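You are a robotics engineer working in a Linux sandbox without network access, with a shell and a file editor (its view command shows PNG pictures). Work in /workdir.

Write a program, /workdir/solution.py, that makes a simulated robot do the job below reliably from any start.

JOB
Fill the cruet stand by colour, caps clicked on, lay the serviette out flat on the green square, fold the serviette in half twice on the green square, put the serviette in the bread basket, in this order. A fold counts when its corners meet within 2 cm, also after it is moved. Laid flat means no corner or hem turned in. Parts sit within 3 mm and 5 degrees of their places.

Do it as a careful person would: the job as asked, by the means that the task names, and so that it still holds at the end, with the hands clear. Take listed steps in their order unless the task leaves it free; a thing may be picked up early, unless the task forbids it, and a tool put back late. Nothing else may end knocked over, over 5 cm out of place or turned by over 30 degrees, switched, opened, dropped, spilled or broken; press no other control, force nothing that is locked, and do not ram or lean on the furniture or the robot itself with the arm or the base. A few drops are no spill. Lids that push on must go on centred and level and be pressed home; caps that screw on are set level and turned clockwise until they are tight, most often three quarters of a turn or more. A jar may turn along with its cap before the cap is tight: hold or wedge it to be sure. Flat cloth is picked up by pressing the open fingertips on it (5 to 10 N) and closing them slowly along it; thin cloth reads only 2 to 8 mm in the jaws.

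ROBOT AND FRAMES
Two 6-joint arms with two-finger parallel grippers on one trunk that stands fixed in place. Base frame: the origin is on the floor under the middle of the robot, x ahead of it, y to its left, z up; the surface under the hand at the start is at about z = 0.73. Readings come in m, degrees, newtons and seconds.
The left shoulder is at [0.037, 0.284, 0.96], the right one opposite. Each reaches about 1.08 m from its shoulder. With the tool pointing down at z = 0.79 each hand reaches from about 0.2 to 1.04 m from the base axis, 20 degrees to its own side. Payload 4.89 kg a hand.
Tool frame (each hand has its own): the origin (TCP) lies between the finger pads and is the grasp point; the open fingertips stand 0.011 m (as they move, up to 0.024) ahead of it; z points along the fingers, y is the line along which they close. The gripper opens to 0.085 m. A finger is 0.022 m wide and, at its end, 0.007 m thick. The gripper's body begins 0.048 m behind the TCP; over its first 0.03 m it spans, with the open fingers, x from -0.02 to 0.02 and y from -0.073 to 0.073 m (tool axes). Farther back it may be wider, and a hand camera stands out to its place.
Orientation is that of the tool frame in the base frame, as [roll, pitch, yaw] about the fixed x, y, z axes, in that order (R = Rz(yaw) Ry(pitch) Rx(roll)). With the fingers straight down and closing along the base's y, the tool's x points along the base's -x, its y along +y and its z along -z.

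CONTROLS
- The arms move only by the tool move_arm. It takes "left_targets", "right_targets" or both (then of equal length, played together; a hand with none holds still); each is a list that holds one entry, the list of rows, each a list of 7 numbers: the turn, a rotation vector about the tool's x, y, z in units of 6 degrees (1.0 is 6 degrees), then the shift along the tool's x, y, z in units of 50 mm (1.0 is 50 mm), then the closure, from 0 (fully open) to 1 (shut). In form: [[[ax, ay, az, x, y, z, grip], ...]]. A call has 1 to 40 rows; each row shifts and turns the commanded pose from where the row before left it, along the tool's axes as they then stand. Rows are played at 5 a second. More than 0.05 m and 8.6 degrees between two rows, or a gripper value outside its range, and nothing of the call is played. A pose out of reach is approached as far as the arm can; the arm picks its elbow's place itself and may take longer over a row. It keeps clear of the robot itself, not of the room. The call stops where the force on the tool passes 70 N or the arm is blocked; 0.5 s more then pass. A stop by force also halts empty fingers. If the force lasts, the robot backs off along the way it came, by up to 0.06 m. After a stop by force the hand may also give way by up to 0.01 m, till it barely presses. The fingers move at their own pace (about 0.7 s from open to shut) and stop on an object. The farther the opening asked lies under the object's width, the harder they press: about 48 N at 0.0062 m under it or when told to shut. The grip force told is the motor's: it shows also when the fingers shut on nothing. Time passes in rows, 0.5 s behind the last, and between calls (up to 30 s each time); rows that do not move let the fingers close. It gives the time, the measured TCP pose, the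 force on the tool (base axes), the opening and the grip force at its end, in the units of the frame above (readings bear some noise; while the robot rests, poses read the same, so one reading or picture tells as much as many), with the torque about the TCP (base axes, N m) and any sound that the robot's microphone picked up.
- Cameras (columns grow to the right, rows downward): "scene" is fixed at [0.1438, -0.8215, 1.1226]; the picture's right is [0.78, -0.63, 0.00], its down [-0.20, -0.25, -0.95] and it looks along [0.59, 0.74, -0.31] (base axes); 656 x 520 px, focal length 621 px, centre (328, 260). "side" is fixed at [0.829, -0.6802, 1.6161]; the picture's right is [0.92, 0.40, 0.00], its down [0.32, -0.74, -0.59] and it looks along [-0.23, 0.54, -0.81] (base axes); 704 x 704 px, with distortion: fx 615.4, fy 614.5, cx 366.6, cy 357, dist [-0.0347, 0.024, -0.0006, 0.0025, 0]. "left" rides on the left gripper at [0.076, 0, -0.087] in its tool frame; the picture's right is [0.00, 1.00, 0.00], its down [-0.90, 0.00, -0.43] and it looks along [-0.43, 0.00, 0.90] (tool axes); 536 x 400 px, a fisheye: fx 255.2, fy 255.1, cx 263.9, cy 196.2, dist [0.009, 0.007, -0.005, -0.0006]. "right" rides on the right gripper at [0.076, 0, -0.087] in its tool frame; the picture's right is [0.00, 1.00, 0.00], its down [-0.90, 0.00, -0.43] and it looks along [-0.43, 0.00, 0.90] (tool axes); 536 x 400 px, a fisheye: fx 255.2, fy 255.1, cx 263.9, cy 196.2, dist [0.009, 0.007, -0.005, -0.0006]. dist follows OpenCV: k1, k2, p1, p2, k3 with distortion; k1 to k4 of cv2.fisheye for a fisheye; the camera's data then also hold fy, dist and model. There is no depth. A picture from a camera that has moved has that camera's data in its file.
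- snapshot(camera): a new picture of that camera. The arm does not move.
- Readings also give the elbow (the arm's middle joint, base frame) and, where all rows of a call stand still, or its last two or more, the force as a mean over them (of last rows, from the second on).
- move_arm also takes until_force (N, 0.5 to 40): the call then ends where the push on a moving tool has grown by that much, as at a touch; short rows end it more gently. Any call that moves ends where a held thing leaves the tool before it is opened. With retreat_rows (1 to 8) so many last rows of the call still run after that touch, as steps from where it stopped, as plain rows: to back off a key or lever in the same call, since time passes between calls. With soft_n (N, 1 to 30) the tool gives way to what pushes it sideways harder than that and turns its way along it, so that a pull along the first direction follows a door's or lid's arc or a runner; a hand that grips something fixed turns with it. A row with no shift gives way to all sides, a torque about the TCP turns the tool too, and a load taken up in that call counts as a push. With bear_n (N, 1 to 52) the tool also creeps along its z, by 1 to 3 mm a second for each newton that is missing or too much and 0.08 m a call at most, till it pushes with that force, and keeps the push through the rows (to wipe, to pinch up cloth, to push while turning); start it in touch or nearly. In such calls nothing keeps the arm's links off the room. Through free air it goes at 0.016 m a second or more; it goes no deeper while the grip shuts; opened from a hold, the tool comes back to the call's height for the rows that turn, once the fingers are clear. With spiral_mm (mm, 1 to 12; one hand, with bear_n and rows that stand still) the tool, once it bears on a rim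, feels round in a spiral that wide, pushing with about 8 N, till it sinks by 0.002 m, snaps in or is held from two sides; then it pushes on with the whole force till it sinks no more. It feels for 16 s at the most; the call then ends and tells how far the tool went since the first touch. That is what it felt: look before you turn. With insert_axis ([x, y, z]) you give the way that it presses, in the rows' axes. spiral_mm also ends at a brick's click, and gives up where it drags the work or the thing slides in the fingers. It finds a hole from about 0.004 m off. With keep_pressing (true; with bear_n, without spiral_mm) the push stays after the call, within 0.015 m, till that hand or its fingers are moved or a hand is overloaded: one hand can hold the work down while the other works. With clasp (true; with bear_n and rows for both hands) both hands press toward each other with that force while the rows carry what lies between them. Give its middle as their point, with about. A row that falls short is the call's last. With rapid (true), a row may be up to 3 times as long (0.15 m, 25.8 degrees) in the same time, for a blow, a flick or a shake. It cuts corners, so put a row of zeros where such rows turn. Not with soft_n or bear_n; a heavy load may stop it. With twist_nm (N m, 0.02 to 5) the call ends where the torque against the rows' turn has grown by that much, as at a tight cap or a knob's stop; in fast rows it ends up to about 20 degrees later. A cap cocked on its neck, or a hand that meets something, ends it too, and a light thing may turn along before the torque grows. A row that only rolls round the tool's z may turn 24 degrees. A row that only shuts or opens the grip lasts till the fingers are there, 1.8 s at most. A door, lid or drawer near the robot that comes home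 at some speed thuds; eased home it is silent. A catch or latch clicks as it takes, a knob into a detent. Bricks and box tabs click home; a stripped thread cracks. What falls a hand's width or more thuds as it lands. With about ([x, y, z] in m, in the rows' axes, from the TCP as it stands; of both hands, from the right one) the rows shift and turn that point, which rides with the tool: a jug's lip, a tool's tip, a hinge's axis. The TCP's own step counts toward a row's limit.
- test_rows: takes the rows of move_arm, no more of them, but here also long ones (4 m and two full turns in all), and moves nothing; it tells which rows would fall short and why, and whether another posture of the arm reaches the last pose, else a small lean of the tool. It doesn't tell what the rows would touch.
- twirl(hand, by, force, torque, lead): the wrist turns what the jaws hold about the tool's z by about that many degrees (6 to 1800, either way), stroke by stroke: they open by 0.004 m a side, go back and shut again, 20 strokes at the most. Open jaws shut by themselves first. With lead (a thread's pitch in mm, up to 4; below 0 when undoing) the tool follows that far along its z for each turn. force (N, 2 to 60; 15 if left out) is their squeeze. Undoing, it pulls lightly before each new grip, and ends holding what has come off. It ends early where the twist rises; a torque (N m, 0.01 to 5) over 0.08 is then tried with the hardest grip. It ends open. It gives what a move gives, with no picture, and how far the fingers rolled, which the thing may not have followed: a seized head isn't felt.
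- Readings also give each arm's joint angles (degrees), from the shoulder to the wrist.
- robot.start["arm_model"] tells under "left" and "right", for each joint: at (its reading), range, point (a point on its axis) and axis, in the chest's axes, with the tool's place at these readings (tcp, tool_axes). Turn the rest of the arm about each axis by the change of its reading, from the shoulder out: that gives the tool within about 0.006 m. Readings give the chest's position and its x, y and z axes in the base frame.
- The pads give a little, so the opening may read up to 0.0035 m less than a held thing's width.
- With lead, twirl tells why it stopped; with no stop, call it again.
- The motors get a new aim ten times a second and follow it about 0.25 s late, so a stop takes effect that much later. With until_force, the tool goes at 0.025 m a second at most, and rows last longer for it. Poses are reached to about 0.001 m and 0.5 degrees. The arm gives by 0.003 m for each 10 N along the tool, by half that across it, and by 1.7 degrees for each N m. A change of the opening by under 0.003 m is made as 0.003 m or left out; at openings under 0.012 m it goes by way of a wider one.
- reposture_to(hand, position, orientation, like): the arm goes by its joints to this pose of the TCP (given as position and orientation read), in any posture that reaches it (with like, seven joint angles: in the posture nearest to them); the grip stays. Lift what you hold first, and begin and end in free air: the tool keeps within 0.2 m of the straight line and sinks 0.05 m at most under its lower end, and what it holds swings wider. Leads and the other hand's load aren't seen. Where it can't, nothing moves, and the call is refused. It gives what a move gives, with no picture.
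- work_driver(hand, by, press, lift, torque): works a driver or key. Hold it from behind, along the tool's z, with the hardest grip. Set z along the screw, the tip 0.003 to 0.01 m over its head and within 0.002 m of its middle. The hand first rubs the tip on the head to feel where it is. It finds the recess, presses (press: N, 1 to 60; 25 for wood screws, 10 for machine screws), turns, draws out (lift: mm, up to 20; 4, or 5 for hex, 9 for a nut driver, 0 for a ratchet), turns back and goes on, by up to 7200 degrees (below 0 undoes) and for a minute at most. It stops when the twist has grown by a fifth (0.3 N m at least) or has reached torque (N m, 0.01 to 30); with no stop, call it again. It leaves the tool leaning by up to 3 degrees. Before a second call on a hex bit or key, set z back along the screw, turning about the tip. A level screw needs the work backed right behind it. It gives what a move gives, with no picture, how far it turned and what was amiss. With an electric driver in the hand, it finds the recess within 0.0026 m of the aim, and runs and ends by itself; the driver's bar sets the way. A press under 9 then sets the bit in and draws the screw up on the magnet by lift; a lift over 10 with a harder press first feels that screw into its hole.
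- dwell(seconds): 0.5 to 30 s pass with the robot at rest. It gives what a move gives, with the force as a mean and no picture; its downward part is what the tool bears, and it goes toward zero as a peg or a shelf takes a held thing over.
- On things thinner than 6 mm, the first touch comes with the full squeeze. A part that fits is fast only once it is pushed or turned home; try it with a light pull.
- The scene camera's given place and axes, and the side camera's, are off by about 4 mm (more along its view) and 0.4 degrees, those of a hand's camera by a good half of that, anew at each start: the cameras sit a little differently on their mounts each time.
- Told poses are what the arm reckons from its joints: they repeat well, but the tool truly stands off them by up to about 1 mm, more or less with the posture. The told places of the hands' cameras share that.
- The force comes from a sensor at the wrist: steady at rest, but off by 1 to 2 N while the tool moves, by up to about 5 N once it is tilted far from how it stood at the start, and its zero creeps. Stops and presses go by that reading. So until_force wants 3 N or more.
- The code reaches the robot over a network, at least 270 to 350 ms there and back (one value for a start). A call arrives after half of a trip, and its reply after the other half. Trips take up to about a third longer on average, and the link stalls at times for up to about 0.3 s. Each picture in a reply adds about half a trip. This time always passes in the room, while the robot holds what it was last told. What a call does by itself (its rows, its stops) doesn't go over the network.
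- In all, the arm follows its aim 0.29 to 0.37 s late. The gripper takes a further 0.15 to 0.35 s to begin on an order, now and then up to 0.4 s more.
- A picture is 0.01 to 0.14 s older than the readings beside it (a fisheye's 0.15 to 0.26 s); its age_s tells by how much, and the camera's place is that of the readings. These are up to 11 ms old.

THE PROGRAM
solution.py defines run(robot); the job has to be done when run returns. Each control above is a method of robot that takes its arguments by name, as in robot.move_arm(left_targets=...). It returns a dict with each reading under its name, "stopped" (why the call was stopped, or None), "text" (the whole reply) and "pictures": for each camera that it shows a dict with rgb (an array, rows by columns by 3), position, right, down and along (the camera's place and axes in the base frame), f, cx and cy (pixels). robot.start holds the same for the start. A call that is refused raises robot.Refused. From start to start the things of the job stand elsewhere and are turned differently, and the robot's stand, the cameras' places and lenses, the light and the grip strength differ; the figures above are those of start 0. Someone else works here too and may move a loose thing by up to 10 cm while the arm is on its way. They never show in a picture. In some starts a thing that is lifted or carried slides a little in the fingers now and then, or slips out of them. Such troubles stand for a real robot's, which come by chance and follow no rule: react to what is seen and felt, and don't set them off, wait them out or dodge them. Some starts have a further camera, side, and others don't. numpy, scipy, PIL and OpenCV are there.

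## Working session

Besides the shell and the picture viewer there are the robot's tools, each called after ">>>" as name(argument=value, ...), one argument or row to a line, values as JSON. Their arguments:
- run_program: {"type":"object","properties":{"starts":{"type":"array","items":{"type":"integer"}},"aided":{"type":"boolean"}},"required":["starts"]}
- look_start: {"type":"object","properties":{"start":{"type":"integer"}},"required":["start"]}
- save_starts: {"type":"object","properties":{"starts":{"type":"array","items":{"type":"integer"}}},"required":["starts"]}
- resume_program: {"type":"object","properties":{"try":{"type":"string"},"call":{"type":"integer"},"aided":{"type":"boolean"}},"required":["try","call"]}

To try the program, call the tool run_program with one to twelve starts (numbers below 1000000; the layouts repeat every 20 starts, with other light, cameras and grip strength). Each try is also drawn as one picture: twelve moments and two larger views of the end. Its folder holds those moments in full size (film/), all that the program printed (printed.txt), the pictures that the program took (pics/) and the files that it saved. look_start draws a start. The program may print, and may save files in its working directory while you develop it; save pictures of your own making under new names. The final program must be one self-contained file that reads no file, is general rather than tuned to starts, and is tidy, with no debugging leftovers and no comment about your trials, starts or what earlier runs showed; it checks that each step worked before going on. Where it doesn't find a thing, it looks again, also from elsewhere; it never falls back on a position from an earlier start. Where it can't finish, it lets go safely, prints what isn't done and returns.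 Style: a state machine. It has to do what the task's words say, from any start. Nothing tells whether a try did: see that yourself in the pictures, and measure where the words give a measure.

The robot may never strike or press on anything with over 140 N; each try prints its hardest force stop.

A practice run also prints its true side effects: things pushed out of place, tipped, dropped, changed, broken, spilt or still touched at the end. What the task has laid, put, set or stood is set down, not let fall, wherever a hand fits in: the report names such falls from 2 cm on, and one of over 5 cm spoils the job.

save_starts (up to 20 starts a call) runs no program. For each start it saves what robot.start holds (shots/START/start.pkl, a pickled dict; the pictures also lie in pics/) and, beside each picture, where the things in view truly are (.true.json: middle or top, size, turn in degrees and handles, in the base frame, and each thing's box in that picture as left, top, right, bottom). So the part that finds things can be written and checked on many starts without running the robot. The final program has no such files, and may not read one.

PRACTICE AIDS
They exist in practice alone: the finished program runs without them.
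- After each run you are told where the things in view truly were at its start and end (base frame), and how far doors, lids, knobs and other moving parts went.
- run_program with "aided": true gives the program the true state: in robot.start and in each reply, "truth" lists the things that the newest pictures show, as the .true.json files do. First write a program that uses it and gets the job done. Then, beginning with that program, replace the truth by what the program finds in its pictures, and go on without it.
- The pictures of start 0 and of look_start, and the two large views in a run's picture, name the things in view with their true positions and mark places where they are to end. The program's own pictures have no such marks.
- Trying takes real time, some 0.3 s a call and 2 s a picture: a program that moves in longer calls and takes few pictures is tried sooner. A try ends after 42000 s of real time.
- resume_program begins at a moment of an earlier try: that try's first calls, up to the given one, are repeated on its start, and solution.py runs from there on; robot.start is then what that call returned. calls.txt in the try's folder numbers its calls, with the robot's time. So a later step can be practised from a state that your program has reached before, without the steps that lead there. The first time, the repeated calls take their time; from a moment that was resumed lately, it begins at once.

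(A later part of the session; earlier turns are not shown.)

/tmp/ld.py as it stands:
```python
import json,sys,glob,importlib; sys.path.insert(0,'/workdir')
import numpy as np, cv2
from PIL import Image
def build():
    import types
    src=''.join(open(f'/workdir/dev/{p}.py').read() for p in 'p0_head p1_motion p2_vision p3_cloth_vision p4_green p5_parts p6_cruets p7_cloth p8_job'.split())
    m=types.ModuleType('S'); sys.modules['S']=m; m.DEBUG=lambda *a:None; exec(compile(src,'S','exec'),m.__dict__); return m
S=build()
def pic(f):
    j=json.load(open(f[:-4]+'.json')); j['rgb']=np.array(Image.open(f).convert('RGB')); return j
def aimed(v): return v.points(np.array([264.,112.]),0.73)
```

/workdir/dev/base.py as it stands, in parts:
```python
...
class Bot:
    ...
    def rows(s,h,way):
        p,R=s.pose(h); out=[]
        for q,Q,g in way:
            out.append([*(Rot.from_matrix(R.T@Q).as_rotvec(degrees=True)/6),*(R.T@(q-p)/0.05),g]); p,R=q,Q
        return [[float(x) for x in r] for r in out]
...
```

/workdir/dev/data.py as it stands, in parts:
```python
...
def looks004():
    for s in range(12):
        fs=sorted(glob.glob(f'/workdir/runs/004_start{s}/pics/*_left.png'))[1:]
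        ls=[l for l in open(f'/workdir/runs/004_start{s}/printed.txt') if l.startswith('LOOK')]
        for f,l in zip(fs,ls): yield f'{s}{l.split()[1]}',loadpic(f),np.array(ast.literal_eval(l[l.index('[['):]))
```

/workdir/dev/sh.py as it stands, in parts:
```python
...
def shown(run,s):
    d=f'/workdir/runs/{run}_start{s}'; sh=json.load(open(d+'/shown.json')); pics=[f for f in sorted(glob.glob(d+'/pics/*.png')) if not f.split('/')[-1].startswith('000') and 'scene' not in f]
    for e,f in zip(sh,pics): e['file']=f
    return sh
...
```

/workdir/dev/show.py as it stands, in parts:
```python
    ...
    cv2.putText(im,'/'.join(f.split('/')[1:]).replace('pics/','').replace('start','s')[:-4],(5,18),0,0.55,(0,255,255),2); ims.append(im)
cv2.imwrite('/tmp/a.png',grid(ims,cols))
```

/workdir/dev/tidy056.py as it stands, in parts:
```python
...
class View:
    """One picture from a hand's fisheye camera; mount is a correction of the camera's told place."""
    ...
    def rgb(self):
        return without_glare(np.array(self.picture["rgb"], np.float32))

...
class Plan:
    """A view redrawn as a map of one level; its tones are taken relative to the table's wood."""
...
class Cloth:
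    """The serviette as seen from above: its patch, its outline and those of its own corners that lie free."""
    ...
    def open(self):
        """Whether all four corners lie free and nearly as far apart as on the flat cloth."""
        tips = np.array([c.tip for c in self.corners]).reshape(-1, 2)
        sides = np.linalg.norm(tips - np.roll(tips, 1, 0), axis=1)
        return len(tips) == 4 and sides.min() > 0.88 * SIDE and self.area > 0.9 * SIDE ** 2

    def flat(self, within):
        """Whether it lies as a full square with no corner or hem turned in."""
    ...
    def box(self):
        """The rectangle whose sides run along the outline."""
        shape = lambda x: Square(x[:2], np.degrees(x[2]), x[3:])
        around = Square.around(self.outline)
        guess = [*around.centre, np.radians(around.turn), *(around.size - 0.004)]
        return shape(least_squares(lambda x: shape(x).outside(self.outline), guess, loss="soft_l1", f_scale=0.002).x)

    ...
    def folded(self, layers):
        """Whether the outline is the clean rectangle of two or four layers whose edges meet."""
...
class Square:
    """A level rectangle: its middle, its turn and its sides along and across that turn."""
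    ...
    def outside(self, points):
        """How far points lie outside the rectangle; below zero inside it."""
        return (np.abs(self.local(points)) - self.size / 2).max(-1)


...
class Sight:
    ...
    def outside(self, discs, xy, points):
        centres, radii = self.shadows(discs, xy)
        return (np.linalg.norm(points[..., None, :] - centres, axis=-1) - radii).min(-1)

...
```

>>> run_program(
  starts=[244,245,246,247,248,249,250,251,252,253,254,255],
)

```text
start 244: the program ran to its end; ended at 902 s after 433 calls; force stops 0; side effects: none; picture: runs/056_start244/film.png
truly, at the start (base frame, m): cruet stand middle [0.59, -0.396, 0.742], turned 83.0 degrees; oil cruet middle [0.478, -0.477, 0.78], turned -74.0 degrees; vinegar cruet middle [0.465, -0.205, 0.78], turned -88.0 degrees; salt cruet middle [0.505, -0.348, 0.757], turned -90.0 degrees; pepper cruet middle [0.461, -0.405, 0.757], turned -81.0 degrees; oil cap middle [0.492, -0.282, 0.739], turned -63.0 degrees; vinegar cap middle [0.416, -0.305, 0.739], turned 122.0 degrees; salt cap middle [0.414, -0.464, 0.739], turned -101.0 degrees; pepper cap middle [0.448, -0.147, 0.739], turned 120.0 degrees; serviette middle [0.513, -0.049, 0.746], its own corners [[0.515, 0.013, 0.73], [0.445, -0.025, 0.731], [0.518, -0.181, 0.731], [0.615, -0.102, 0.731]], 30% lying open; green square top [0.6, 0.3, 0.73], turned -90.0 degrees; basket top [0.753, -0.37, 0.734], turned -90.0 degrees; bread basket middle [0.753, -0.37, 0.75], turned -90.0 degrees
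truly, at the end (base frame, m): cruet stand middle [0.591, -0.396, 0.742], turned 83.0 degrees; oil cruet middle [0.581, -0.489, 0.788], turned -72.0 degrees; vinegar cruet middle [0.589, -0.424, 0.788], turned -65.0 degrees; salt cruet middle [0.596, -0.361, 0.765], turned -88.0 degrees; pepper cruet middle [0.603, -0.301, 0.765], turned -78.0 degrees; oil cap middle [0.581, -0.489, 0.838], turned -65.0 degrees; vinegar cap middle [0.589, -0.424, 0.838], turned 124.0 degrees; salt cap middle [0.596, -0.361, 0.793], turned -21.0 degrees; pepper cap middle [0.603, -0.301, 0.793], turned 115.0 degrees; serviette middle [0.765, -0.366, 0.739], its own corners [[0.716, -0.451, 0.74], [0.714, -0.447, 0.744], [0.721, -0.455, 0.746], [0.725, -0.453, 0.745]], 25% lying open; green square top [0.6, 0.3, 0.73], turned -90.0 degrees; basket top [0.753, -0.37, 0.734], turned -90.0 degrees; bread basket middle [0.753, -0.37, 0.75], turned -90.0 degrees
Done: the stand is filled and the folded serviette lies in the basket.

start 245: the program ran to its end; ended at 858 s after 385 calls; force stops 0; side effects: none; picture: runs/056_start245/film.png
truly, at the start (base frame, m): cruet stand middle [0.704, -0.418, 0.742], turned 90.0 degrees; oil cruet middle [0.601, -0.533, 0.78], turned -145.0 degrees; vinegar cruet middle [0.518, -0.257, 0.78], turned -96.0 degrees; salt cruet middle [0.612, -0.398, 0.757], turned -97.0 degrees; pepper cruet middle [0.622, -0.463, 0.757], turned -69.0 degrees; oil cap middle [0.493, -0.369, 0.739], turned -6.0 degrees; vinegar cap middle [0.553, -0.431, 0.739], turned 85.0 degrees; salt cap middle [0.51, -0.543, 0.739], turned 179.0 degrees; pepper cap middle [0.567, -0.322, 0.739], turned 170.0 degrees; serviette middle [0.655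, -0.082, 0.746], its own corners [[0.639, -0.023, 0.731], [0.591, -0.089, 0.731], [0.684, -0.202, 0.731], [0.78, -0.088, 0.731]], 31% lying open; green square top [0.7, 0.25, 0.73], turned -90.0 degrees; basket top [0.853, -0.42, 0.734], turned -90.0 degrees
truly, at the end (base frame, m): cruet stand middle [0.705, -0.421, 0.742], turned 89.0 degrees; oil cruet middle [0.704, -0.514, 0.788], turned -145.0 degrees; vinegar cruet middle [0.705, -0.448, 0.788], turned -96.0 degrees; salt cruet middle [0.706, -0.384, 0.765], turned -84.0 degrees; pepper cruet middle [0.706, -0.325, 0.765], turned -49.0 degrees; oil cap middle [0.704, -0.514, 0.838], turned -7.0 degrees; vinegar cap middle [0.705, -0.448, 0.838], turned 146.0 degrees; salt cap middle [0.706, -0.384, 0.793], turned -146.0 degrees; pepper cap middle [0.706, -0.325, 0.793], turned 168.0 degrees; serviette middle [0.852, -0.409, 0.74], its own corners [[0.822, -0.502, 0.735], [0.822, -0.5, 0.736], [0.822, -0.503, 0.737], [0.818, -0.5, 0.738]], 25% lying open; green square top [0.7, 0.25, 0.73], turned -90.0 degrees; basket top [0.853, -0.42, 0.734], turned -90.0 degrees
Done: the stand is filled and the folded serviette lies in the basket.

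start 246: the program ran to its end; ended at 645 s after 325 calls; force stops 0; side effects: none; picture: runs/056_start246/film.png
truly, at the start (base frame, m): cruet stand middle [0.595, -0.428, 0.742], turned -93.0 degrees; oil cruet middle [0.502, -0.518, 0.78], turned 84.0 degrees; vinegar cruet middle [0.5, -0.297, 0.78], turned -91.0 degrees; salt cruet middle [0.506, -0.378, 0.757], turned 110.0 degrees; pepper cruet middle [0.482, -0.454, 0.757], turned -108.0 degrees; oil cap middle [0.45, -0.362, 0.739], turned -65.0 degrees; vinegar cap middle [0.4, -0.486, 0.739], turned 48.0 degrees; salt cap middle [0.392, -0.54, 0.739], turned -14.0 degrees; pepper cap middle [0.446, -0.202, 0.739], turned 38.0 degrees; serviette middle [0.571, -0.112, 0.746], its own corners [[0.562, -0.04, 0.73], [0.495, -0.11, 0.731], [0.567, -0.246, 0.731], [0.692, -0.115, 0.731]], 34% lying open; green square top [0.6, 0.25, 0.73], turned -90.0 degrees; basket top [0.753, -0.428, 0.734], turned -91.0 degrees; bread basket middle [0.753, -0.428, 0.75], turned -91.0 degrees
truly, at the end (base frame, m): cruet stand middle [0.596, -0.429, 0.742], turned -93.0 degrees; oil cruet middle [0.601, -0.336, 0.788], turned 82.0 degrees; vinegar cruet middle [0.598, -0.401, 0.788], turned -96.0 degrees; salt cruet middle [0.595, -0.465, 0.765], turned 92.0 degrees; pepper cruet middle [0.592, -0.524, 0.765], turned -111.0 degrees; oil cap middle [0.601, -0.336, 0.838], turned -176.0 degrees; vinegar cap middle [0.598, -0.401, 0.838], turned 46.0 degrees; salt cap middle [0.595, -0.465, 0.793], turned -17.0 degrees; pepper cap middle [0.592, -0.524, 0.793], turned 31.0 degrees; serviette middle [0.761, -0.42, 0.737], its own corners [[0.704, -0.5, 0.736], [0.711, -0.506, 0.737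], [0.71, -0.506, 0.743], [0.704, -0.501, 0.736]], 26% lying open; green square top [0.6, 0.25, 0.73], turned -90.0 degrees; basket top [0.753, -0.428, 0.734], turned -91.0 degrees; bread basket middle [0.753, -0.428, 0.75], turned -91.0 degrees
Done: the stand is filled and the folded serviette lies in the basket.

start 247: the program ran to its end; ended at 1308 s after 570 calls; force stops 0; side effects: none; picture: runs/056_start247/film.png
truly, at the start (base frame, m): cruet stand middle [0.699, -0.435, 0.742], turned -90.0 degrees; oil cruet middle [0.58, -0.533, 0.78], turned -82.0 degrees; vinegar cruet middle [0.6, -0.296, 0.78], turned -90.0 degrees; salt cruet middle [0.596, -0.36, 0.757], turned 22.0 degrees; pepper cruet middle [0.549, -0.432, 0.757], turned -109.0 degrees; oil cap middle [0.514, -0.29, 0.739], turned -108.0 degrees; vinegar cap middle [0.532, -0.374, 0.739], turned -35.0 degrees; salt cap middle [0.502, -0.526, 0.739], turned 5.0 degrees; pepper cap middle [0.532, -0.212, 0.739], turned -137.0 degrees; serviette middle [0.677, -0.117, 0.745], its own corners [[0.668, -0.062, 0.73], [0.601, -0.103, 0.731], [0.68, -0.248, 0.731], [0.766, -0.118, 0.731]], 33% lying open; green square top [0.7, 0.25, 0.73], turned -90.0 degrees; basket top [0.853, -0.42, 0.734], turned -90.0 degrees
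truly, at the end (base frame, m): cruet stand middle [0.7, -0.436, 0.742], turned -90.0 degrees; oil cruet middle [0.699, -0.343, 0.788], turned -81.0 degrees; vinegar cruet middle [0.7, -0.408, 0.788], turned -89.0 degrees; salt cruet middle [0.701, -0.472, 0.765], turned 23.0 degrees; pepper cruet middle [0.701, -0.532, 0.765], turned -109.0 degrees; oil cap middle [0.699, -0.343, 0.838], turned -157.0 degrees; vinegar cap middle [0.7, -0.408, 0.838], turned -94.0 degrees; salt cap middle [0.701, -0.472, 0.793], turned -44.0 degrees; pepper cap middle [0.701, -0.532, 0.793], turned -137.0 degrees; serviette middle [0.853, -0.405, 0.741], its own corners [[0.824, -0.499, 0.735], [0.822, -0.495, 0.736], [0.828, -0.499, 0.736], [0.82, -0.495, 0.743]], 25% lying open; green square top [0.7, 0.25, 0.73], turned -90.0 degrees; basket top [0.853, -0.42, 0.734], turned -90.0 degrees
Done: the stand is filled and the folded serviette lies in the basket.

start 248: the program ran to its end; ended at 646 s after 325 calls; force stops 0; side effects: none; picture: runs/056_start248/film.png
truly, at the start (base frame, m): cruet stand middle [0.601, -0.344, 0.742], turned -89.0 degrees; oil cruet middle [0.52, -0.473, 0.78], turned -5.0 degrees; vinegar cruet middle [0.447, -0.131, 0.78], turned -106.0 degrees; salt cruet middle [0.507, -0.304, 0.757], turned -130.0 degrees; pepper cruet middle [0.511, -0.383, 0.757], turned -70.0 degrees; oil cap middle [0.446, -0.275, 0.739], turned -153.0 degrees; vinegar cap middle [0.455, -0.394, 0.739], turned 27.0 degrees; salt cap middle [0.45, -0.468, 0.739], turned 65.0 degrees; pepper cap middle [0.462, -0.213, 0.739], turned 8.0 degrees; serviette middle [0.583, -0.019, 0.747], its own corners [[0.57, 0.045, 0.731], [0.509,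 -0.019, 0.731], [0.59, -0.156, 0.731], [0.668, 0.002, 0.731]], 30% lying open; green square top [0.6, 0.3, 0.73], turned -90.0 degrees; basket top [0.753, -0.37, 0.734], turned -90.0 degrees; bread basket middle [0.753, -0.37, 0.75], turned -90.0 degrees; teal t-shirt middle [0.982, 0.022, 0.752], its own corners (two of the hem, then the upper outer ends) [[1.024, 0.002, 0.731], [0.989, 0.036, 0.752], [1.066, -0.045, 0.733], [1.014, 0.096, 0.731]], the middle of its top edge [0.882, -0.056, 0.734], 24% lying open
truly, at the end (base frame, m): cruet stand middle [0.602, -0.344, 0.742], turned -89.0 degrees; oil cruet middle [0.601, -0.251, 0.788], turned -3.0 degrees; vinegar cruet middle [0.602, -0.316, 0.788], turned -104.0 degrees; salt cruet middle [0.604, -0.38, 0.765], turned -150.0 degrees; pepper cruet middle [0.606, -0.44, 0.765], turned -46.0 degrees; oil cap middle [0.601, -0.251, 0.838], turned -167.0 degrees; vinegar cap middle [0.602, -0.316, 0.838], turned -40.0 degrees; salt cap middle [0.604, -0.38, 0.793], turned 64.0 degrees; pepper cap middle [0.606, -0.44, 0.793], turned 14.0 degrees; serviette middle [0.753, -0.363, 0.737], its own corners [[0.688, -0.439, 0.736], [0.698, -0.445, 0.736], [0.695, -0.444, 0.737], [0.689, -0.439, 0.735]], 26% lying open; green square top [0.6, 0.3, 0.73], turned -90.0 degrees; basket top [0.753, -0.37, 0.734], turned -90.0 degrees; bread basket middle [0.753, -0.37, 0.75], turned -90.0 degrees
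Done: the stand is filled and the folded serviette lies in the basket.

start 249: the program ran to its end; ended at 795 s after 364 calls; force stops 0; side effects: none; picture: runs/056_start249/film.png
truly, at the start (base frame, m): cruet stand middle [0.641, -0.484, 0.742], turned -86.0 degrees; oil cruet middle [0.525, -0.561, 0.78], turned 3.0 degrees; vinegar cruet middle [0.475, -0.366, 0.78], turned -98.0 degrees; salt cruet middle [0.538, -0.411, 0.757], turned -69.0 degrees; pepper cruet middle [0.519, -0.501, 0.757], turned 1.0 degrees; oil cap middle [0.471, -0.434, 0.739], turned 88.0 degrees; vinegar cap middle [0.454, -0.482, 0.739], turned 148.0 degrees; salt cap middle [0.443, -0.551, 0.739], turned 54.0 degrees; pepper cap middle [0.503, -0.189, 0.739], turned 16.0 degrees; serviette middle [0.629, -0.142, 0.746], its own corners [[0.628, -0.069, 0.731], [0.547, -0.125, 0.731], [0.613, -0.278, 0.731], [0.719, -0.163, 0.731]], 35% lying open; green square top [0.65, 0.2, 0.73], turned -90.0 degrees; basket top [0.803, -0.47, 0.734], turned -90.0 degrees
truly, at the end (base frame, m): cruet stand middle [0.642, -0.484, 0.742], turned -86.0 degrees; oil cruet middle [0.636, -0.391, 0.788], turned 11.0 degrees; vinegar cruet middle [0.641, -0.456, 0.788], turned -90.0 degrees; salt cruet middle [0.646, -0.52, 0.765], turned -104.0 degrees; pepper cruet middle [0.65, -0.579, 0.765], turned 16.0 degrees; oil cap middle [0.636, -0.391, 0.838], turned -67.0 degrees; vinegar cap middle [0.641, -0.456, 0.838], turned 32.0 degrees; salt cap middle [0.646, -0.52, 0.793], turned 10.0 degrees; pepper cap middle [0.65, -0.579, 0.793], turned 19.0 degrees; serviette middle [0.81, -0.463, 0.738], its own corners [[0.766, -0.551, 0.738], [0.764, -0.551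, 0.739], [0.771, -0.556, 0.738], [0.774, -0.552, 0.738]], 26% lying open; green square top [0.65, 0.2, 0.73], turned -90.0 degrees; basket top [0.803, -0.47, 0.734], turned -90.0 degrees
Done: the stand is filled and the folded serviette lies in the basket.

start 250: the program ran to its end; ended at 652 s after 304 calls; force stops 0; side effects: none; picture: runs/056_start250/film.png
truly, at the start (base frame, m): cruet stand middle [0.702, -0.417, 0.742], turned -90.0 degrees; oil cruet middle [0.612, -0.517, 0.78], turned 85.0 degrees; vinegar cruet middle [0.557, -0.21, 0.78], turned -101.0 degrees; salt cruet middle [0.605, -0.306, 0.757], turned -139.0 degrees; pepper cruet middle [0.634, -0.41, 0.757], turned -93.0 degrees; oil cap middle [0.575, -0.392, 0.739], turned 124.0 degrees; vinegar cap middle [0.567, -0.454, 0.739], turned -59.0 degrees; salt cap middle [0.493, -0.504, 0.739], turned -33.0 degrees; pepper cap middle [0.518, -0.327, 0.739], turned -32.0 degrees; serviette middle [0.666, -0.072, 0.746], its own corners [[0.638, 0.02, 0.731], [0.585, -0.064, 0.733], [0.69, -0.204, 0.731], [0.784, -0.048, 0.731]], 35% lying open; green square top [0.7, 0.25, 0.73], turned -90.0 degrees; basket top [0.852, -0.431, 0.734], turned -90.0 degrees; bread basket middle [0.852, -0.431, 0.75], turned -90.0 degrees
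truly, at the end (base frame, m): cruet stand middle [0.703, -0.417, 0.742], turned -89.0 degrees; oil cruet middle [0.703, -0.324, 0.788], turned 86.0 degrees; vinegar cruet middle [0.704, -0.389, 0.788], turned -99.0 degrees; salt cruet middle [0.705, -0.452, 0.765], turned -154.0 degrees; pepper cruet middle [0.705, -0.513, 0.765], turned -149.0 degrees; oil cap middle [0.703, -0.324, 0.838], turned 85.0 degrees; vinegar cap middle [0.704, -0.389, 0.838], turned -58.0 degrees; salt cap middle [0.705, -0.452, 0.793], turned -32.0 degrees; pepper cap middle [0.705, -0.513, 0.793], turned -31.0 degrees; serviette middle [0.856, -0.429, 0.737], its own corners [[0.793, -0.508, 0.736], [0.798, -0.509, 0.738], [0.797, -0.505, 0.738], [0.792, -0.506, 0.735]], 26% lying open; green square top [0.7, 0.25, 0.73], turned -90.0 degrees; basket top [0.852, -0.431, 0.734], turned -90.0 degrees
Done: the stand is filled and the folded serviette lies in the basket.

start 251: the program ran to its end; ended at 656 s after 313 calls; force stops 0; side effects: none; picture: runs/056_start251/film.png
truly, at the start (base frame, m): cruet stand middle [0.643, -0.407, 0.742], turned -87.0 degrees; oil cruet middle [0.552, -0.533, 0.78], turned -95.0 degrees; vinegar cruet middle [0.521, -0.27, 0.78], turned -99.0 degrees; salt cruet middle [0.554, -0.371, 0.757], turned -70.0 degrees; pepper cruet middle [0.557, -0.461, 0.757], turned -64.0 degrees; oil cap middle [0.466, -0.241, 0.739], turned 70.0 degrees; vinegar cap middle [0.446, -0.474, 0.739], turned 153.0 degrees; salt cap middle [0.489, -0.529, 0.739], turned 94.0 degrees; pepper cap middle [0.471, -0.13, 0.739], turned -13.0 degrees; serviette middle [0.633, -0.05, 0.747], its own corners [[0.621, 0.008, 0.731], [0.556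, -0.048, 0.731], [0.635, -0.19, 0.731], [0.741, -0.041, 0.731]], 31% lying open; green square top [0.65, 0.25, 0.73], turned -90.0 degrees; basket top [0.803, -0.42, 0.734], turned -90.0 degrees; bread basket middle [0.803, -0.42, 0.75], turned -90.0 degrees
truly, at the end (base frame, m): cruet stand middle [0.644, -0.407, 0.742], turned -87.0 degrees; oil cruet middle [0.641, -0.314, 0.788], turned -87.0 degrees; vinegar cruet middle [0.644, -0.38, 0.788], turned -96.0 degrees; salt cruet middle [0.647, -0.443, 0.765], turned -97.0 degrees; pepper cruet middle [0.65, -0.503, 0.765], turned -61.0 degrees; oil cap middle [0.641, -0.314, 0.838], turned 14.0 degrees; vinegar cap middle [0.644, -0.38, 0.838], turned 156.0 degrees; salt cap middle [0.647, -0.443, 0.793], turned 17.0 degrees; pepper cap middle [0.65, -0.503, 0.793], turned -10.0 degrees; serviette middle [0.814, -0.413, 0.737], its own corners [[0.763, -0.498, 0.737], [0.769, -0.499, 0.739], [0.763, -0.496, 0.74], [0.762, -0.498, 0.735]], 26% lying open; green square top [0.65, 0.25, 0.73], turned -90.0 degrees; basket top [0.803, -0.42, 0.734], turned -90.0 degrees
Done: the stand is filled and the folded serviette lies in the basket.

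start 252: the program ran to its end; ended at 840 s after 398 calls; force stops 0; side effects: none; picture: runs/056_start252/film.png
truly, at the start (base frame, m): cruet stand middle [0.698, -0.404, 0.742], turned -91.0 degrees; oil cruet middle [0.611, -0.53, 0.78], turned -73.0 degrees; vinegar cruet middle [0.556, -0.257, 0.78], turned -108.0 degrees; salt cruet middle [0.608, -0.38, 0.757], turned -18.0 degrees; pepper cruet middle [0.576, -0.465, 0.757], turned -86.0 degrees; oil cap middle [0.532, -0.342, 0.739], turned -106.0 degrees; vinegar cap middle [0.509, -0.39, 0.739], turned 174.0 degrees; salt cap middle [0.517, -0.501, 0.739], turned 99.0 degrees; pepper cap middle [0.474, -0.28, 0.739], turned 61.0 degrees; serviette middle [0.613, -0.109, 0.746], its own corners [[0.624, -0.045, 0.731], [0.549, -0.091, 0.731], [0.608, -0.241, 0.731], [0.721, -0.068, 0.731]], 37% lying open; green square top [0.7, 0.25, 0.73], turned -90.0 degrees; basket top [0.853, -0.42, 0.734], turned -90.0 degrees
truly, at the end (base frame, m): cruet stand middle [0.699, -0.404, 0.742], turned -91.0 degrees; oil cruet middle [0.702, -0.312, 0.788], turned -74.0 degrees; vinegar cruet middle [0.701, -0.377, 0.788], turned 119.0 degrees; salt cruet middle [0.699, -0.44, 0.765], turned 10.0 degrees; pepper cruet middle [0.698, -0.501, 0.765], turned -88.0 degrees; oil cap middle [0.702, -0.312, 0.838], turned -123.0 degrees; vinegar cap middle [0.701, -0.377, 0.838], turned 168.0 degrees; salt cap middle [0.699, -0.44, 0.793], turned 18.0 degrees; pepper cap middle [0.698, -0.501, 0.793], turned -16.0 degrees; serviette middle [0.857, -0.414, 0.737], its own corners [[0.801, -0.494, 0.736], [0.804, -0.5, 0.74], [0.798, -0.495, 0.739], [0.804, -0.495, 0.735]], 26% lying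 open; green square top [0.7, 0.25, 0.73], turned -90.0 degrees; basket top [0.853, -0.42, 0.734], turned -90.0 degrees
Done: the stand is filled and the folded serviette lies in the basket.

start 253: the program ran to its end; ended at 912 s after 426 calls; force stops 0; side effects: none; picture: runs/056_start253/film.png
truly, at the start (base frame, m): cruet stand middle [0.695, -0.385, 0.742], turned -89.0 degrees; oil cruet middle [0.604, -0.479, 0.78], turned 44.0 degrees; vinegar cruet middle [0.528, -0.258, 0.78], turned 100.0 degrees; salt cruet middle [0.599, -0.286, 0.757], turned -91.0 degrees; pepper cruet middle [0.603, -0.396, 0.757], turned -20.0 degrees; oil cap middle [0.535, -0.315, 0.739], turned -97.0 degrees; vinegar cap middle [0.54, -0.371, 0.739], turned -33.0 degrees; salt cap middle [0.535, -0.507, 0.739], turned -108.0 degrees; pepper cap middle [0.539, -0.146, 0.739], turned 163.0 degrees; serviette middle [0.657, -0.065, 0.747], its own corners [[0.675, 0.005, 0.731], [0.586, -0.029, 0.731], [0.654, -0.189, 0.731], [0.753, -0.064, 0.731]], 31% lying open; green square top [0.7, 0.3, 0.73], turned -90.0 degrees; basket top [0.852, -0.261, 0.734], turned -91.0 degrees; bread basket middle [0.852, -0.261, 0.75], turned -91.0 degrees
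truly, at the end (base frame, m): cruet stand middle [0.697, -0.384, 0.742], turned -89.0 degrees; oil cruet middle [0.696, -0.291, 0.788], turned 46.0 degrees; vinegar cruet middle [0.697, -0.357, 0.788], turned 107.0 degrees; salt cruet middle [0.699, -0.42, 0.765], turned -121.0 degrees; pepper cruet middle [0.7, -0.48, 0.765], turned 4.0 degrees; oil cap middle [0.696, -0.291, 0.838], turned 101.0 degrees; vinegar cap middle [0.697, -0.357, 0.838], turned -63.0 degrees; salt cap middle [0.699, -0.42, 0.793], turned 168.0 degrees; pepper cap middle [0.7, -0.48, 0.793], turned -164.0 degrees; serviette middle [0.861, -0.252, 0.737], its own corners [[0.81, -0.337, 0.737], [0.809, -0.334, 0.739], [0.807, -0.338, 0.737], [0.813, -0.339, 0.736]], 26% lying open; green square top [0.7, 0.3, 0.73], turned -90.0 degrees; basket top [0.852, -0.261, 0.734], turned -91.0 degrees
Done: the stand is filled and the folded serviette lies in the basket.

start 254: the program ran to its end; ended at 926 s after 421 calls; force stops 0; side effects: none; picture: runs/056_start254/film.png
truly, at the start (base frame, m): cruet stand middle [0.653, -0.423, 0.742], turned -90.0 degrees; oil cruet middle [0.521, -0.503, 0.78], turned -91.0 degrees; vinegar cruet middle [0.487, -0.199, 0.78], turned -60.0 degrees; salt cruet middle [0.528, -0.316, 0.757], turned -115.0 degrees; pepper cruet middle [0.576, -0.468, 0.757], turned -79.0 degrees; oil cap middle [0.516, -0.38, 0.739], turned 155.0 degrees; vinegar cap middle [0.58, -0.386, 0.739], turned -94.0 degrees; salt cap middle [0.459, -0.564, 0.739], turned 161.0 degrees; pepper cap middle [0.464, -0.33, 0.739], turned -164.0 degrees; serviette middle [0.581, -0.086, 0.747], its own corners [[0.581, -0.032, 0.731], [0.512,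 -0.067, 0.732], [0.584, -0.213, 0.731], [0.647, -0.037, 0.732]], 30% lying open; green square top [0.65, 0.25, 0.73], turned -90.0 degrees; basket top [0.803, -0.42, 0.734], turned -90.0 degrees
truly, at the end (base frame, m): cruet stand middle [0.654, -0.423, 0.742], turned -90.0 degrees; oil cruet middle [0.655, -0.329, 0.788], turned -81.0 degrees; vinegar cruet middle [0.655, -0.396, 0.788], turned -41.0 degrees; salt cruet middle [0.655, -0.459, 0.765], turned -116.0 degrees; pepper cruet middle [0.655, -0.519, 0.765], turned -138.0 degrees; oil cap middle [0.655, -0.329, 0.838], turned 156.0 degrees; vinegar cap middle [0.655, -0.396, 0.838], turned 175.0 degrees; salt cap middle [0.655, -0.459, 0.793], turned 168.0 degrees; pepper cap middle [0.655, -0.519, 0.793], turned 137.0 degrees; serviette middle [0.805, -0.417, 0.737], its own corners [[0.753, -0.503, 0.735], [0.752, -0.5, 0.736], [0.752, -0.501, 0.737], [0.752, -0.497, 0.739]], 26% lying open; green square top [0.65, 0.25, 0.73], turned -90.0 degrees; basket top [0.803, -0.42, 0.734], turned -90.0 degrees
Done: the stand is filled and the folded serviette lies in the basket.

start 255: the program ran to its end; ended at 775 s after 366 calls; force stops 1, the hardest at 70 N; side effects: none; picture: runs/056_start255/film.png
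truly, at the start (base frame, m): cruet stand middle [0.586, -0.369, 0.742], turned -87.0 degrees; oil cruet middle [0.487, -0.492, 0.78], turned 126.0 degrees; vinegar cruet middle [0.45, -0.142, 0.78], turned -70.0 degrees; salt cruet middle [0.456, -0.23, 0.757], turned 137.0 degrees; pepper cruet middle [0.509, -0.335, 0.757], turned 178.0 degrees; oil cap middle [0.408, -0.33, 0.739], turned -71.0 degrees; vinegar cap middle [0.426, -0.386, 0.739], turned 92.0 degrees; salt cap middle [0.496, -0.399, 0.739], turned 72.0 degrees; pepper cap middle [0.381, -0.181, 0.739], turned 85.0 degrees; serviette middle [0.549, -0.018, 0.745], its own corners [[0.542, 0.053, 0.731], [0.479, -0.005, 0.734], [0.559, -0.149, 0.731], [0.64, 0.02, 0.733]], 33% lying open; green square top [0.6, 0.3, 0.73], turned -90.0 degrees; basket top [0.748, -0.366, 0.734], turned -93.0 degrees; bread basket middle [0.748, -0.366, 0.75], turned -93.0 degrees; teal t-shirt middle [0.982, 0.022, 0.752], its own corners (two of the hem, then the upper outer ends) [[1.024, 0.002, 0.731], [0.989, 0.036, 0.752], [1.066, -0.045, 0.733], [1.014, 0.096, 0.731]], the middle of its top edge [0.882, -0.056, 0.734], 24% lying open
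truly, at the end (base frame, m): cruet stand middle [0.587, -0.369, 0.742], turned -87.0 degrees; oil cruet middle [0.583, -0.276, 0.788], turned 130.0 degrees; vinegar cruet middle [0.586, -0.342, 0.788], turned -67.0 degrees; salt cruet middle [0.589, -0.405, 0.765], turned 138.0 degrees; pepper cruet middle [0.592, -0.465, 0.765], turned 111.0 degrees; oil cap middle [0.583, -0.276, 0.838], turned -67.0 degrees; vinegar cap middle [0.586, -0.342, 0.838], turned 95.0 degrees; salt cap middle [0.589, -0.405, 0.793], turned 80.0 degrees; pepper cap middle [0.592, -0.465, 0.793], turned 119.0 degrees; serviette middle [0.749, -0.365, 0.737], its own corners [[0.685, -0.44, 0.735], [0.695, -0.447, 0.737], [0.689, -0.445, 0.738], [0.688, -0.444, 0.735]], 26% lying open; green square top [0.6, 0.3, 0.73], turned -90.0 degrees; basket top [0.748, -0.366, 0.734], turned -93.0 degrees; bread basket middle [0.748, -0.366, 0.75], turned -93.0 degrees
Done: the stand is filled and the folded serviette lies in the basket.
```

```bash
cd /tmp; cat > /tmp/ver.py <<'E'
from ld import *
import os
run=sys.argv[1]; rows=[]
for s in map(int,sys.argv[2:]):
    d=f'/workdir/runs/{run}_start{s}'; T={}
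    for f in glob.glob(f'/workdir/shots/{s%20}/pics/*.true.json'):
        j=json.load(open(f)); j=j if isinstance(j,list) else j.get('things',j)
        for t in j: T[t['name']]=t
    G=np.array(T['green square']['top'][:2]); green=S.Square(G,0,(0.38,0.38))
    fs=sorted(glob.glob(d+'/pics/*_left.png')+glob.glob(d+'/pics/*_right.png'),key=lambda f:int(os.path.basename(f).split('_')[0]))
    L=[]
    for f in fs[::-1]:
        v=S.View(pic(f))
        if v.eye[2]<1.03 or ('right' in f and f!=fs[-1]): continue
        xy=aimed(v); pl=S.Plan(v,xy,0.32); c=S.Cloth(pl,pl.xy[...,0]>G[0]-0.224)
        if c.found: L.append((f,pl,c))
        if c.found and c.flat(0.012) and green.outside(c.outline).max()<0.003: break
    L=L[::-1]; flat=L[0]; f2=next(x for x in L if x[2].folded(2)); f4=next(x for x in L if x[2].folded(4)); out=[]; tiles=[]
    for f,pl,c in (flat,f2,f4,L[-1]):
        out.append('%s %s edge %+.0f'%(os.path.basename(f)[:-4],(c.box().size*1e3).round().astype(int).tolist(),1e3*green.outside(c.outline).max()))
        t=pl.rgb.clip(0,255).astype(np.uint8); m=((G if f!=fs[-1] else c.centre)-pl.origin)/pl.cell; m=np.clip(m.astype(int)-210,0,220); t=t[m[0]:m[0]+420,m[1]:m[1]+420].copy()
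        if f==flat[0]: cv2.putText(t,str(s),(5,410),0,1.2,(0,0,255),3)
        tiles.append(cv2.resize(t,None,fx=0.52,fy=0.52,interpolation=cv2.INTER_AREA))
    print(s,' | '.join(out)); rows.append(np.hstack(tiles))
Image.fromarray(np.vstack([np.hstack(rows[i:i+2]) for i in range(0,len(rows),2)])).save('/tmp/a.png')
E
python ver.py 056 244 245 246 247 248 249 250 251 252 253 254 255
```

```text
244 341_left [290, 291] edge -35 | 379_left [146, 295] edge -40 | 456_left [148, 149] edge -84 | 483_right [152, 150] edge +566
245 284_left [294, 293] edge -26 | 322_left [146, 298] edge -30 | 404_left [151, 150] edge -86 | 431_right [145, 148] edge +566
246 216_left [293, 294] edge -21 | 255_left [147, 298] edge -30 | 341_left [151, 152] edge -54 | 369_right [152, 151] edge +570
247 302_left [292, 293] edge -23 | 340_left [146, 299] edge -31 | 598_left [149, 150] edge -88 | 625_right [149, 148] edge +559
248 223_left [293, 292] edge -32 | 262_left [147, 297] edge -31 | 341_left [148, 152] edge -84 | 369_right [152, 150] edge +558
249 281_left [291, 291] edge -20 | 319_left [146, 293] edge -35 | 382_left [147, 148] edge -84 | 409_right [151, 149] edge +566
250 219_left [293, 293] edge -34 | 258_left [147, 297] edge -37 | 320_left [147, 152] edge -83 | 348_right [152, 151] edge +571
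251 226_left [292, 291] edge -30 | 265_left [146, 296] edge -35 | 328_left [149, 150] edge -82 | 356_right [152, 151] edge +560
252 321_left [292, 294] edge -23 | 358_left [147, 294] edge -32 | 420_left [148, 149] edge -80 | 447_right [151, 151] edge +563
253 347_left [293, 292] edge -22 | 385_left [146, 296] edge -36 | 450_left [148, 149] edge -82 | 477_right [152, 150] edge +450
254 344_left [293, 292] edge -38 | 382_left [146, 296] edge -37 | 444_left [148, 147] edge -88 | 471_right [151, 150] edge +566
255 268_left [292, 291] edge -32 | 308_left [147, 294] edge -31 | 387_left [149, 149] edge -86 | 415_right [150, 150] edge +560
```

View /tmp/a.png

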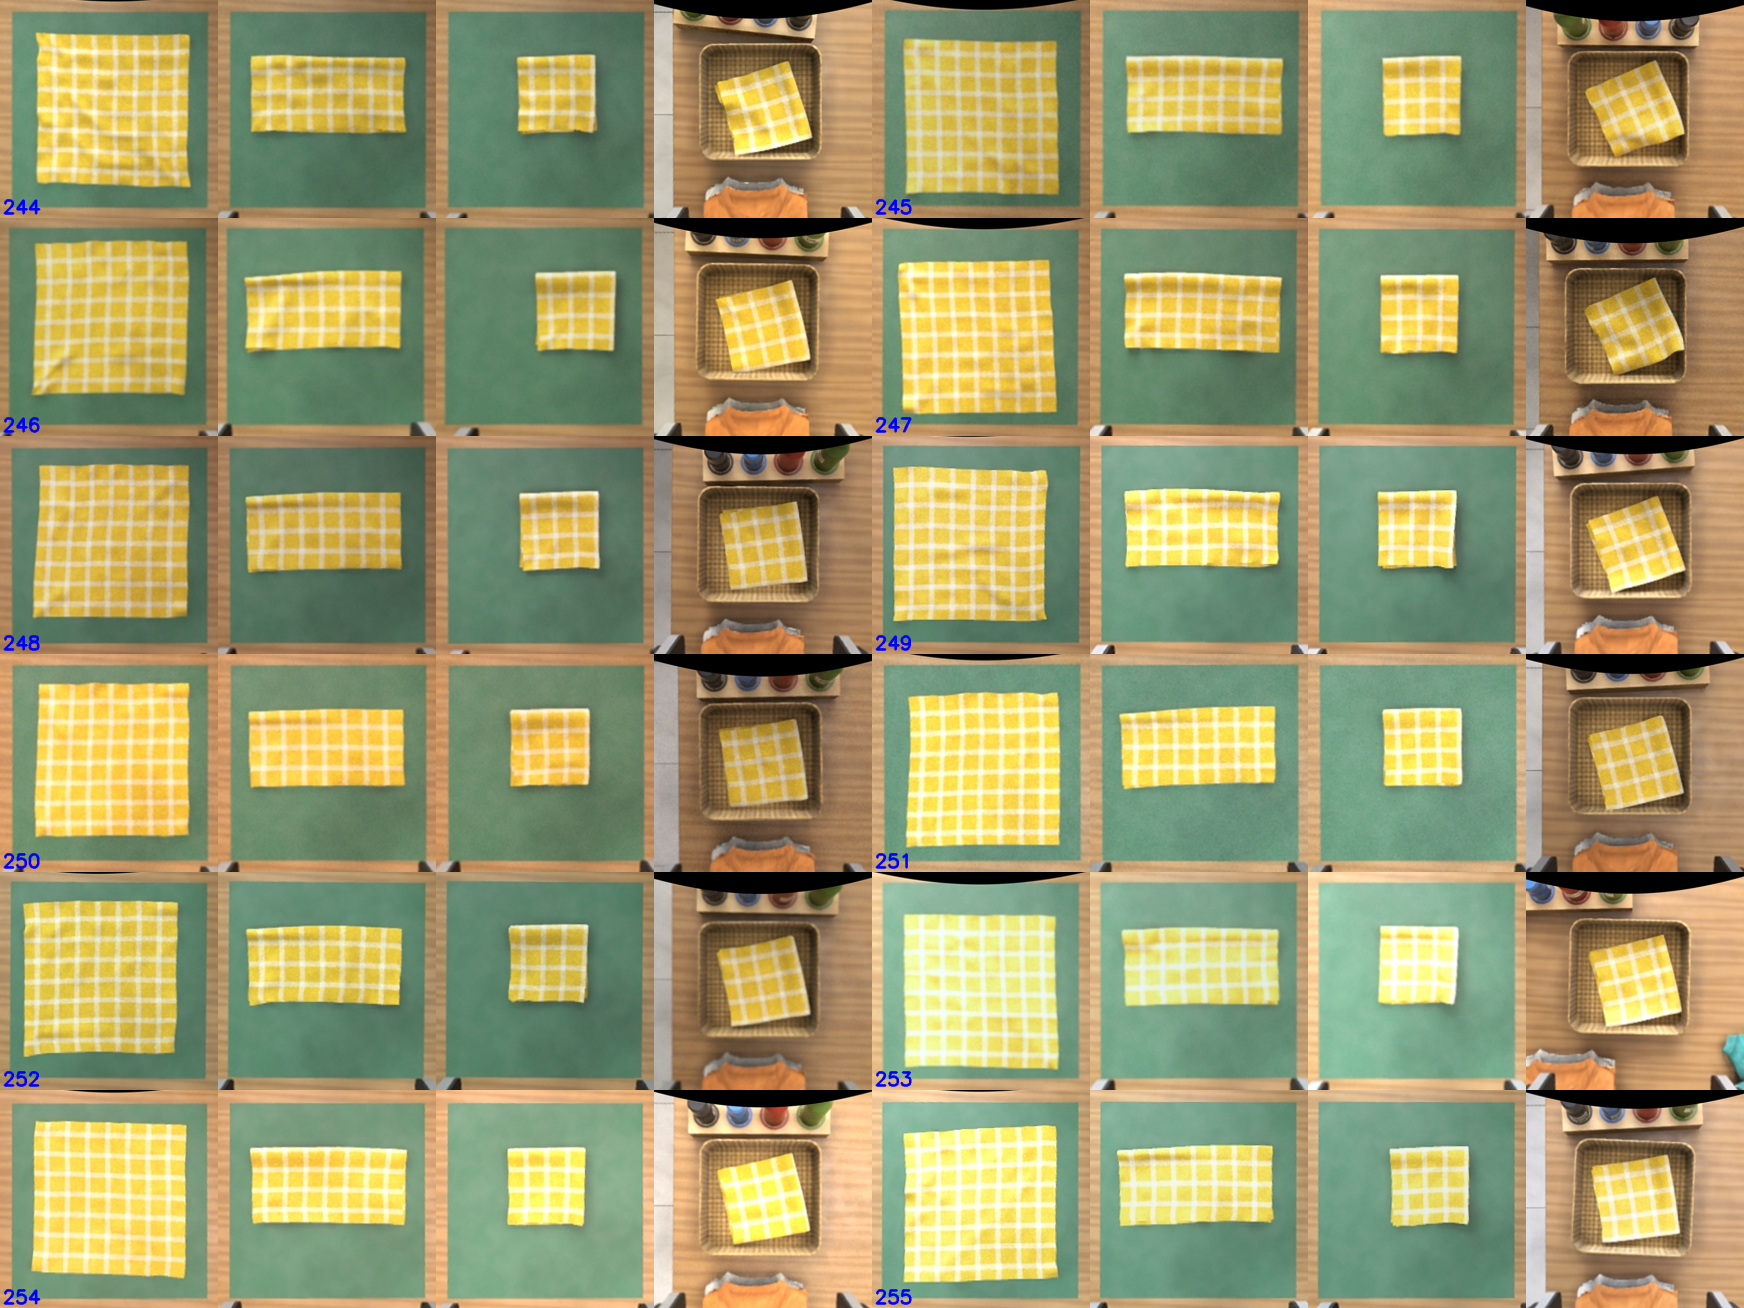

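```bash
cd /workdir/runs/056_start255; cat printed.txt; grep -v "move_arm$\|snapshot$\|test_rows$" calls.txt | head; ls film; ls pics/*.png | sort -t/ -k2 -n | tr '\n' ' ' | sed 's/pics\///g'
```

```text
Done: the stand is filled and the folded serviette lies in the basket.
00_0s.png
01_25s.png
02_66s.png
03_102s.png
04_143s.png
05_181s.png
06_255s.png
07_319s.png
08_451s.png
09_558s.png
10_730s.png
11_775s.png
000_left.png 000_right.png 000_scene.png 000_side.png 004_left.png 006_left.png 009_left.png 012_left.png 023_right.png 025_right.png 028_right.png 030_right.png 033_right.png 036_right.png 038_right.png 041_right.png 044_right.png 049_right.png 052_right.png 060_right.png 065_right.png 068_right.png 075_right.png 080_right.png 083_right.png 090_right.png 095_right.png 097_right.png 104_right.png 109_right.png 111_right.png 124_right.png 129_right.png 131_right.png 143_right.png 148_right.png 150_right.png 163_right.png 167_right.png 170_right.png 182_right.png 185_left.png 188_left.png 195_left.png 198_left.png 216_left.png 226_left.png 241_left.png 259_left.png 268_left.png 292_left.png 308_left.png 362_left.png 372_left.png 387_left.png 390_right.png 400_left.png 408_right.png 415_right.png 
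```

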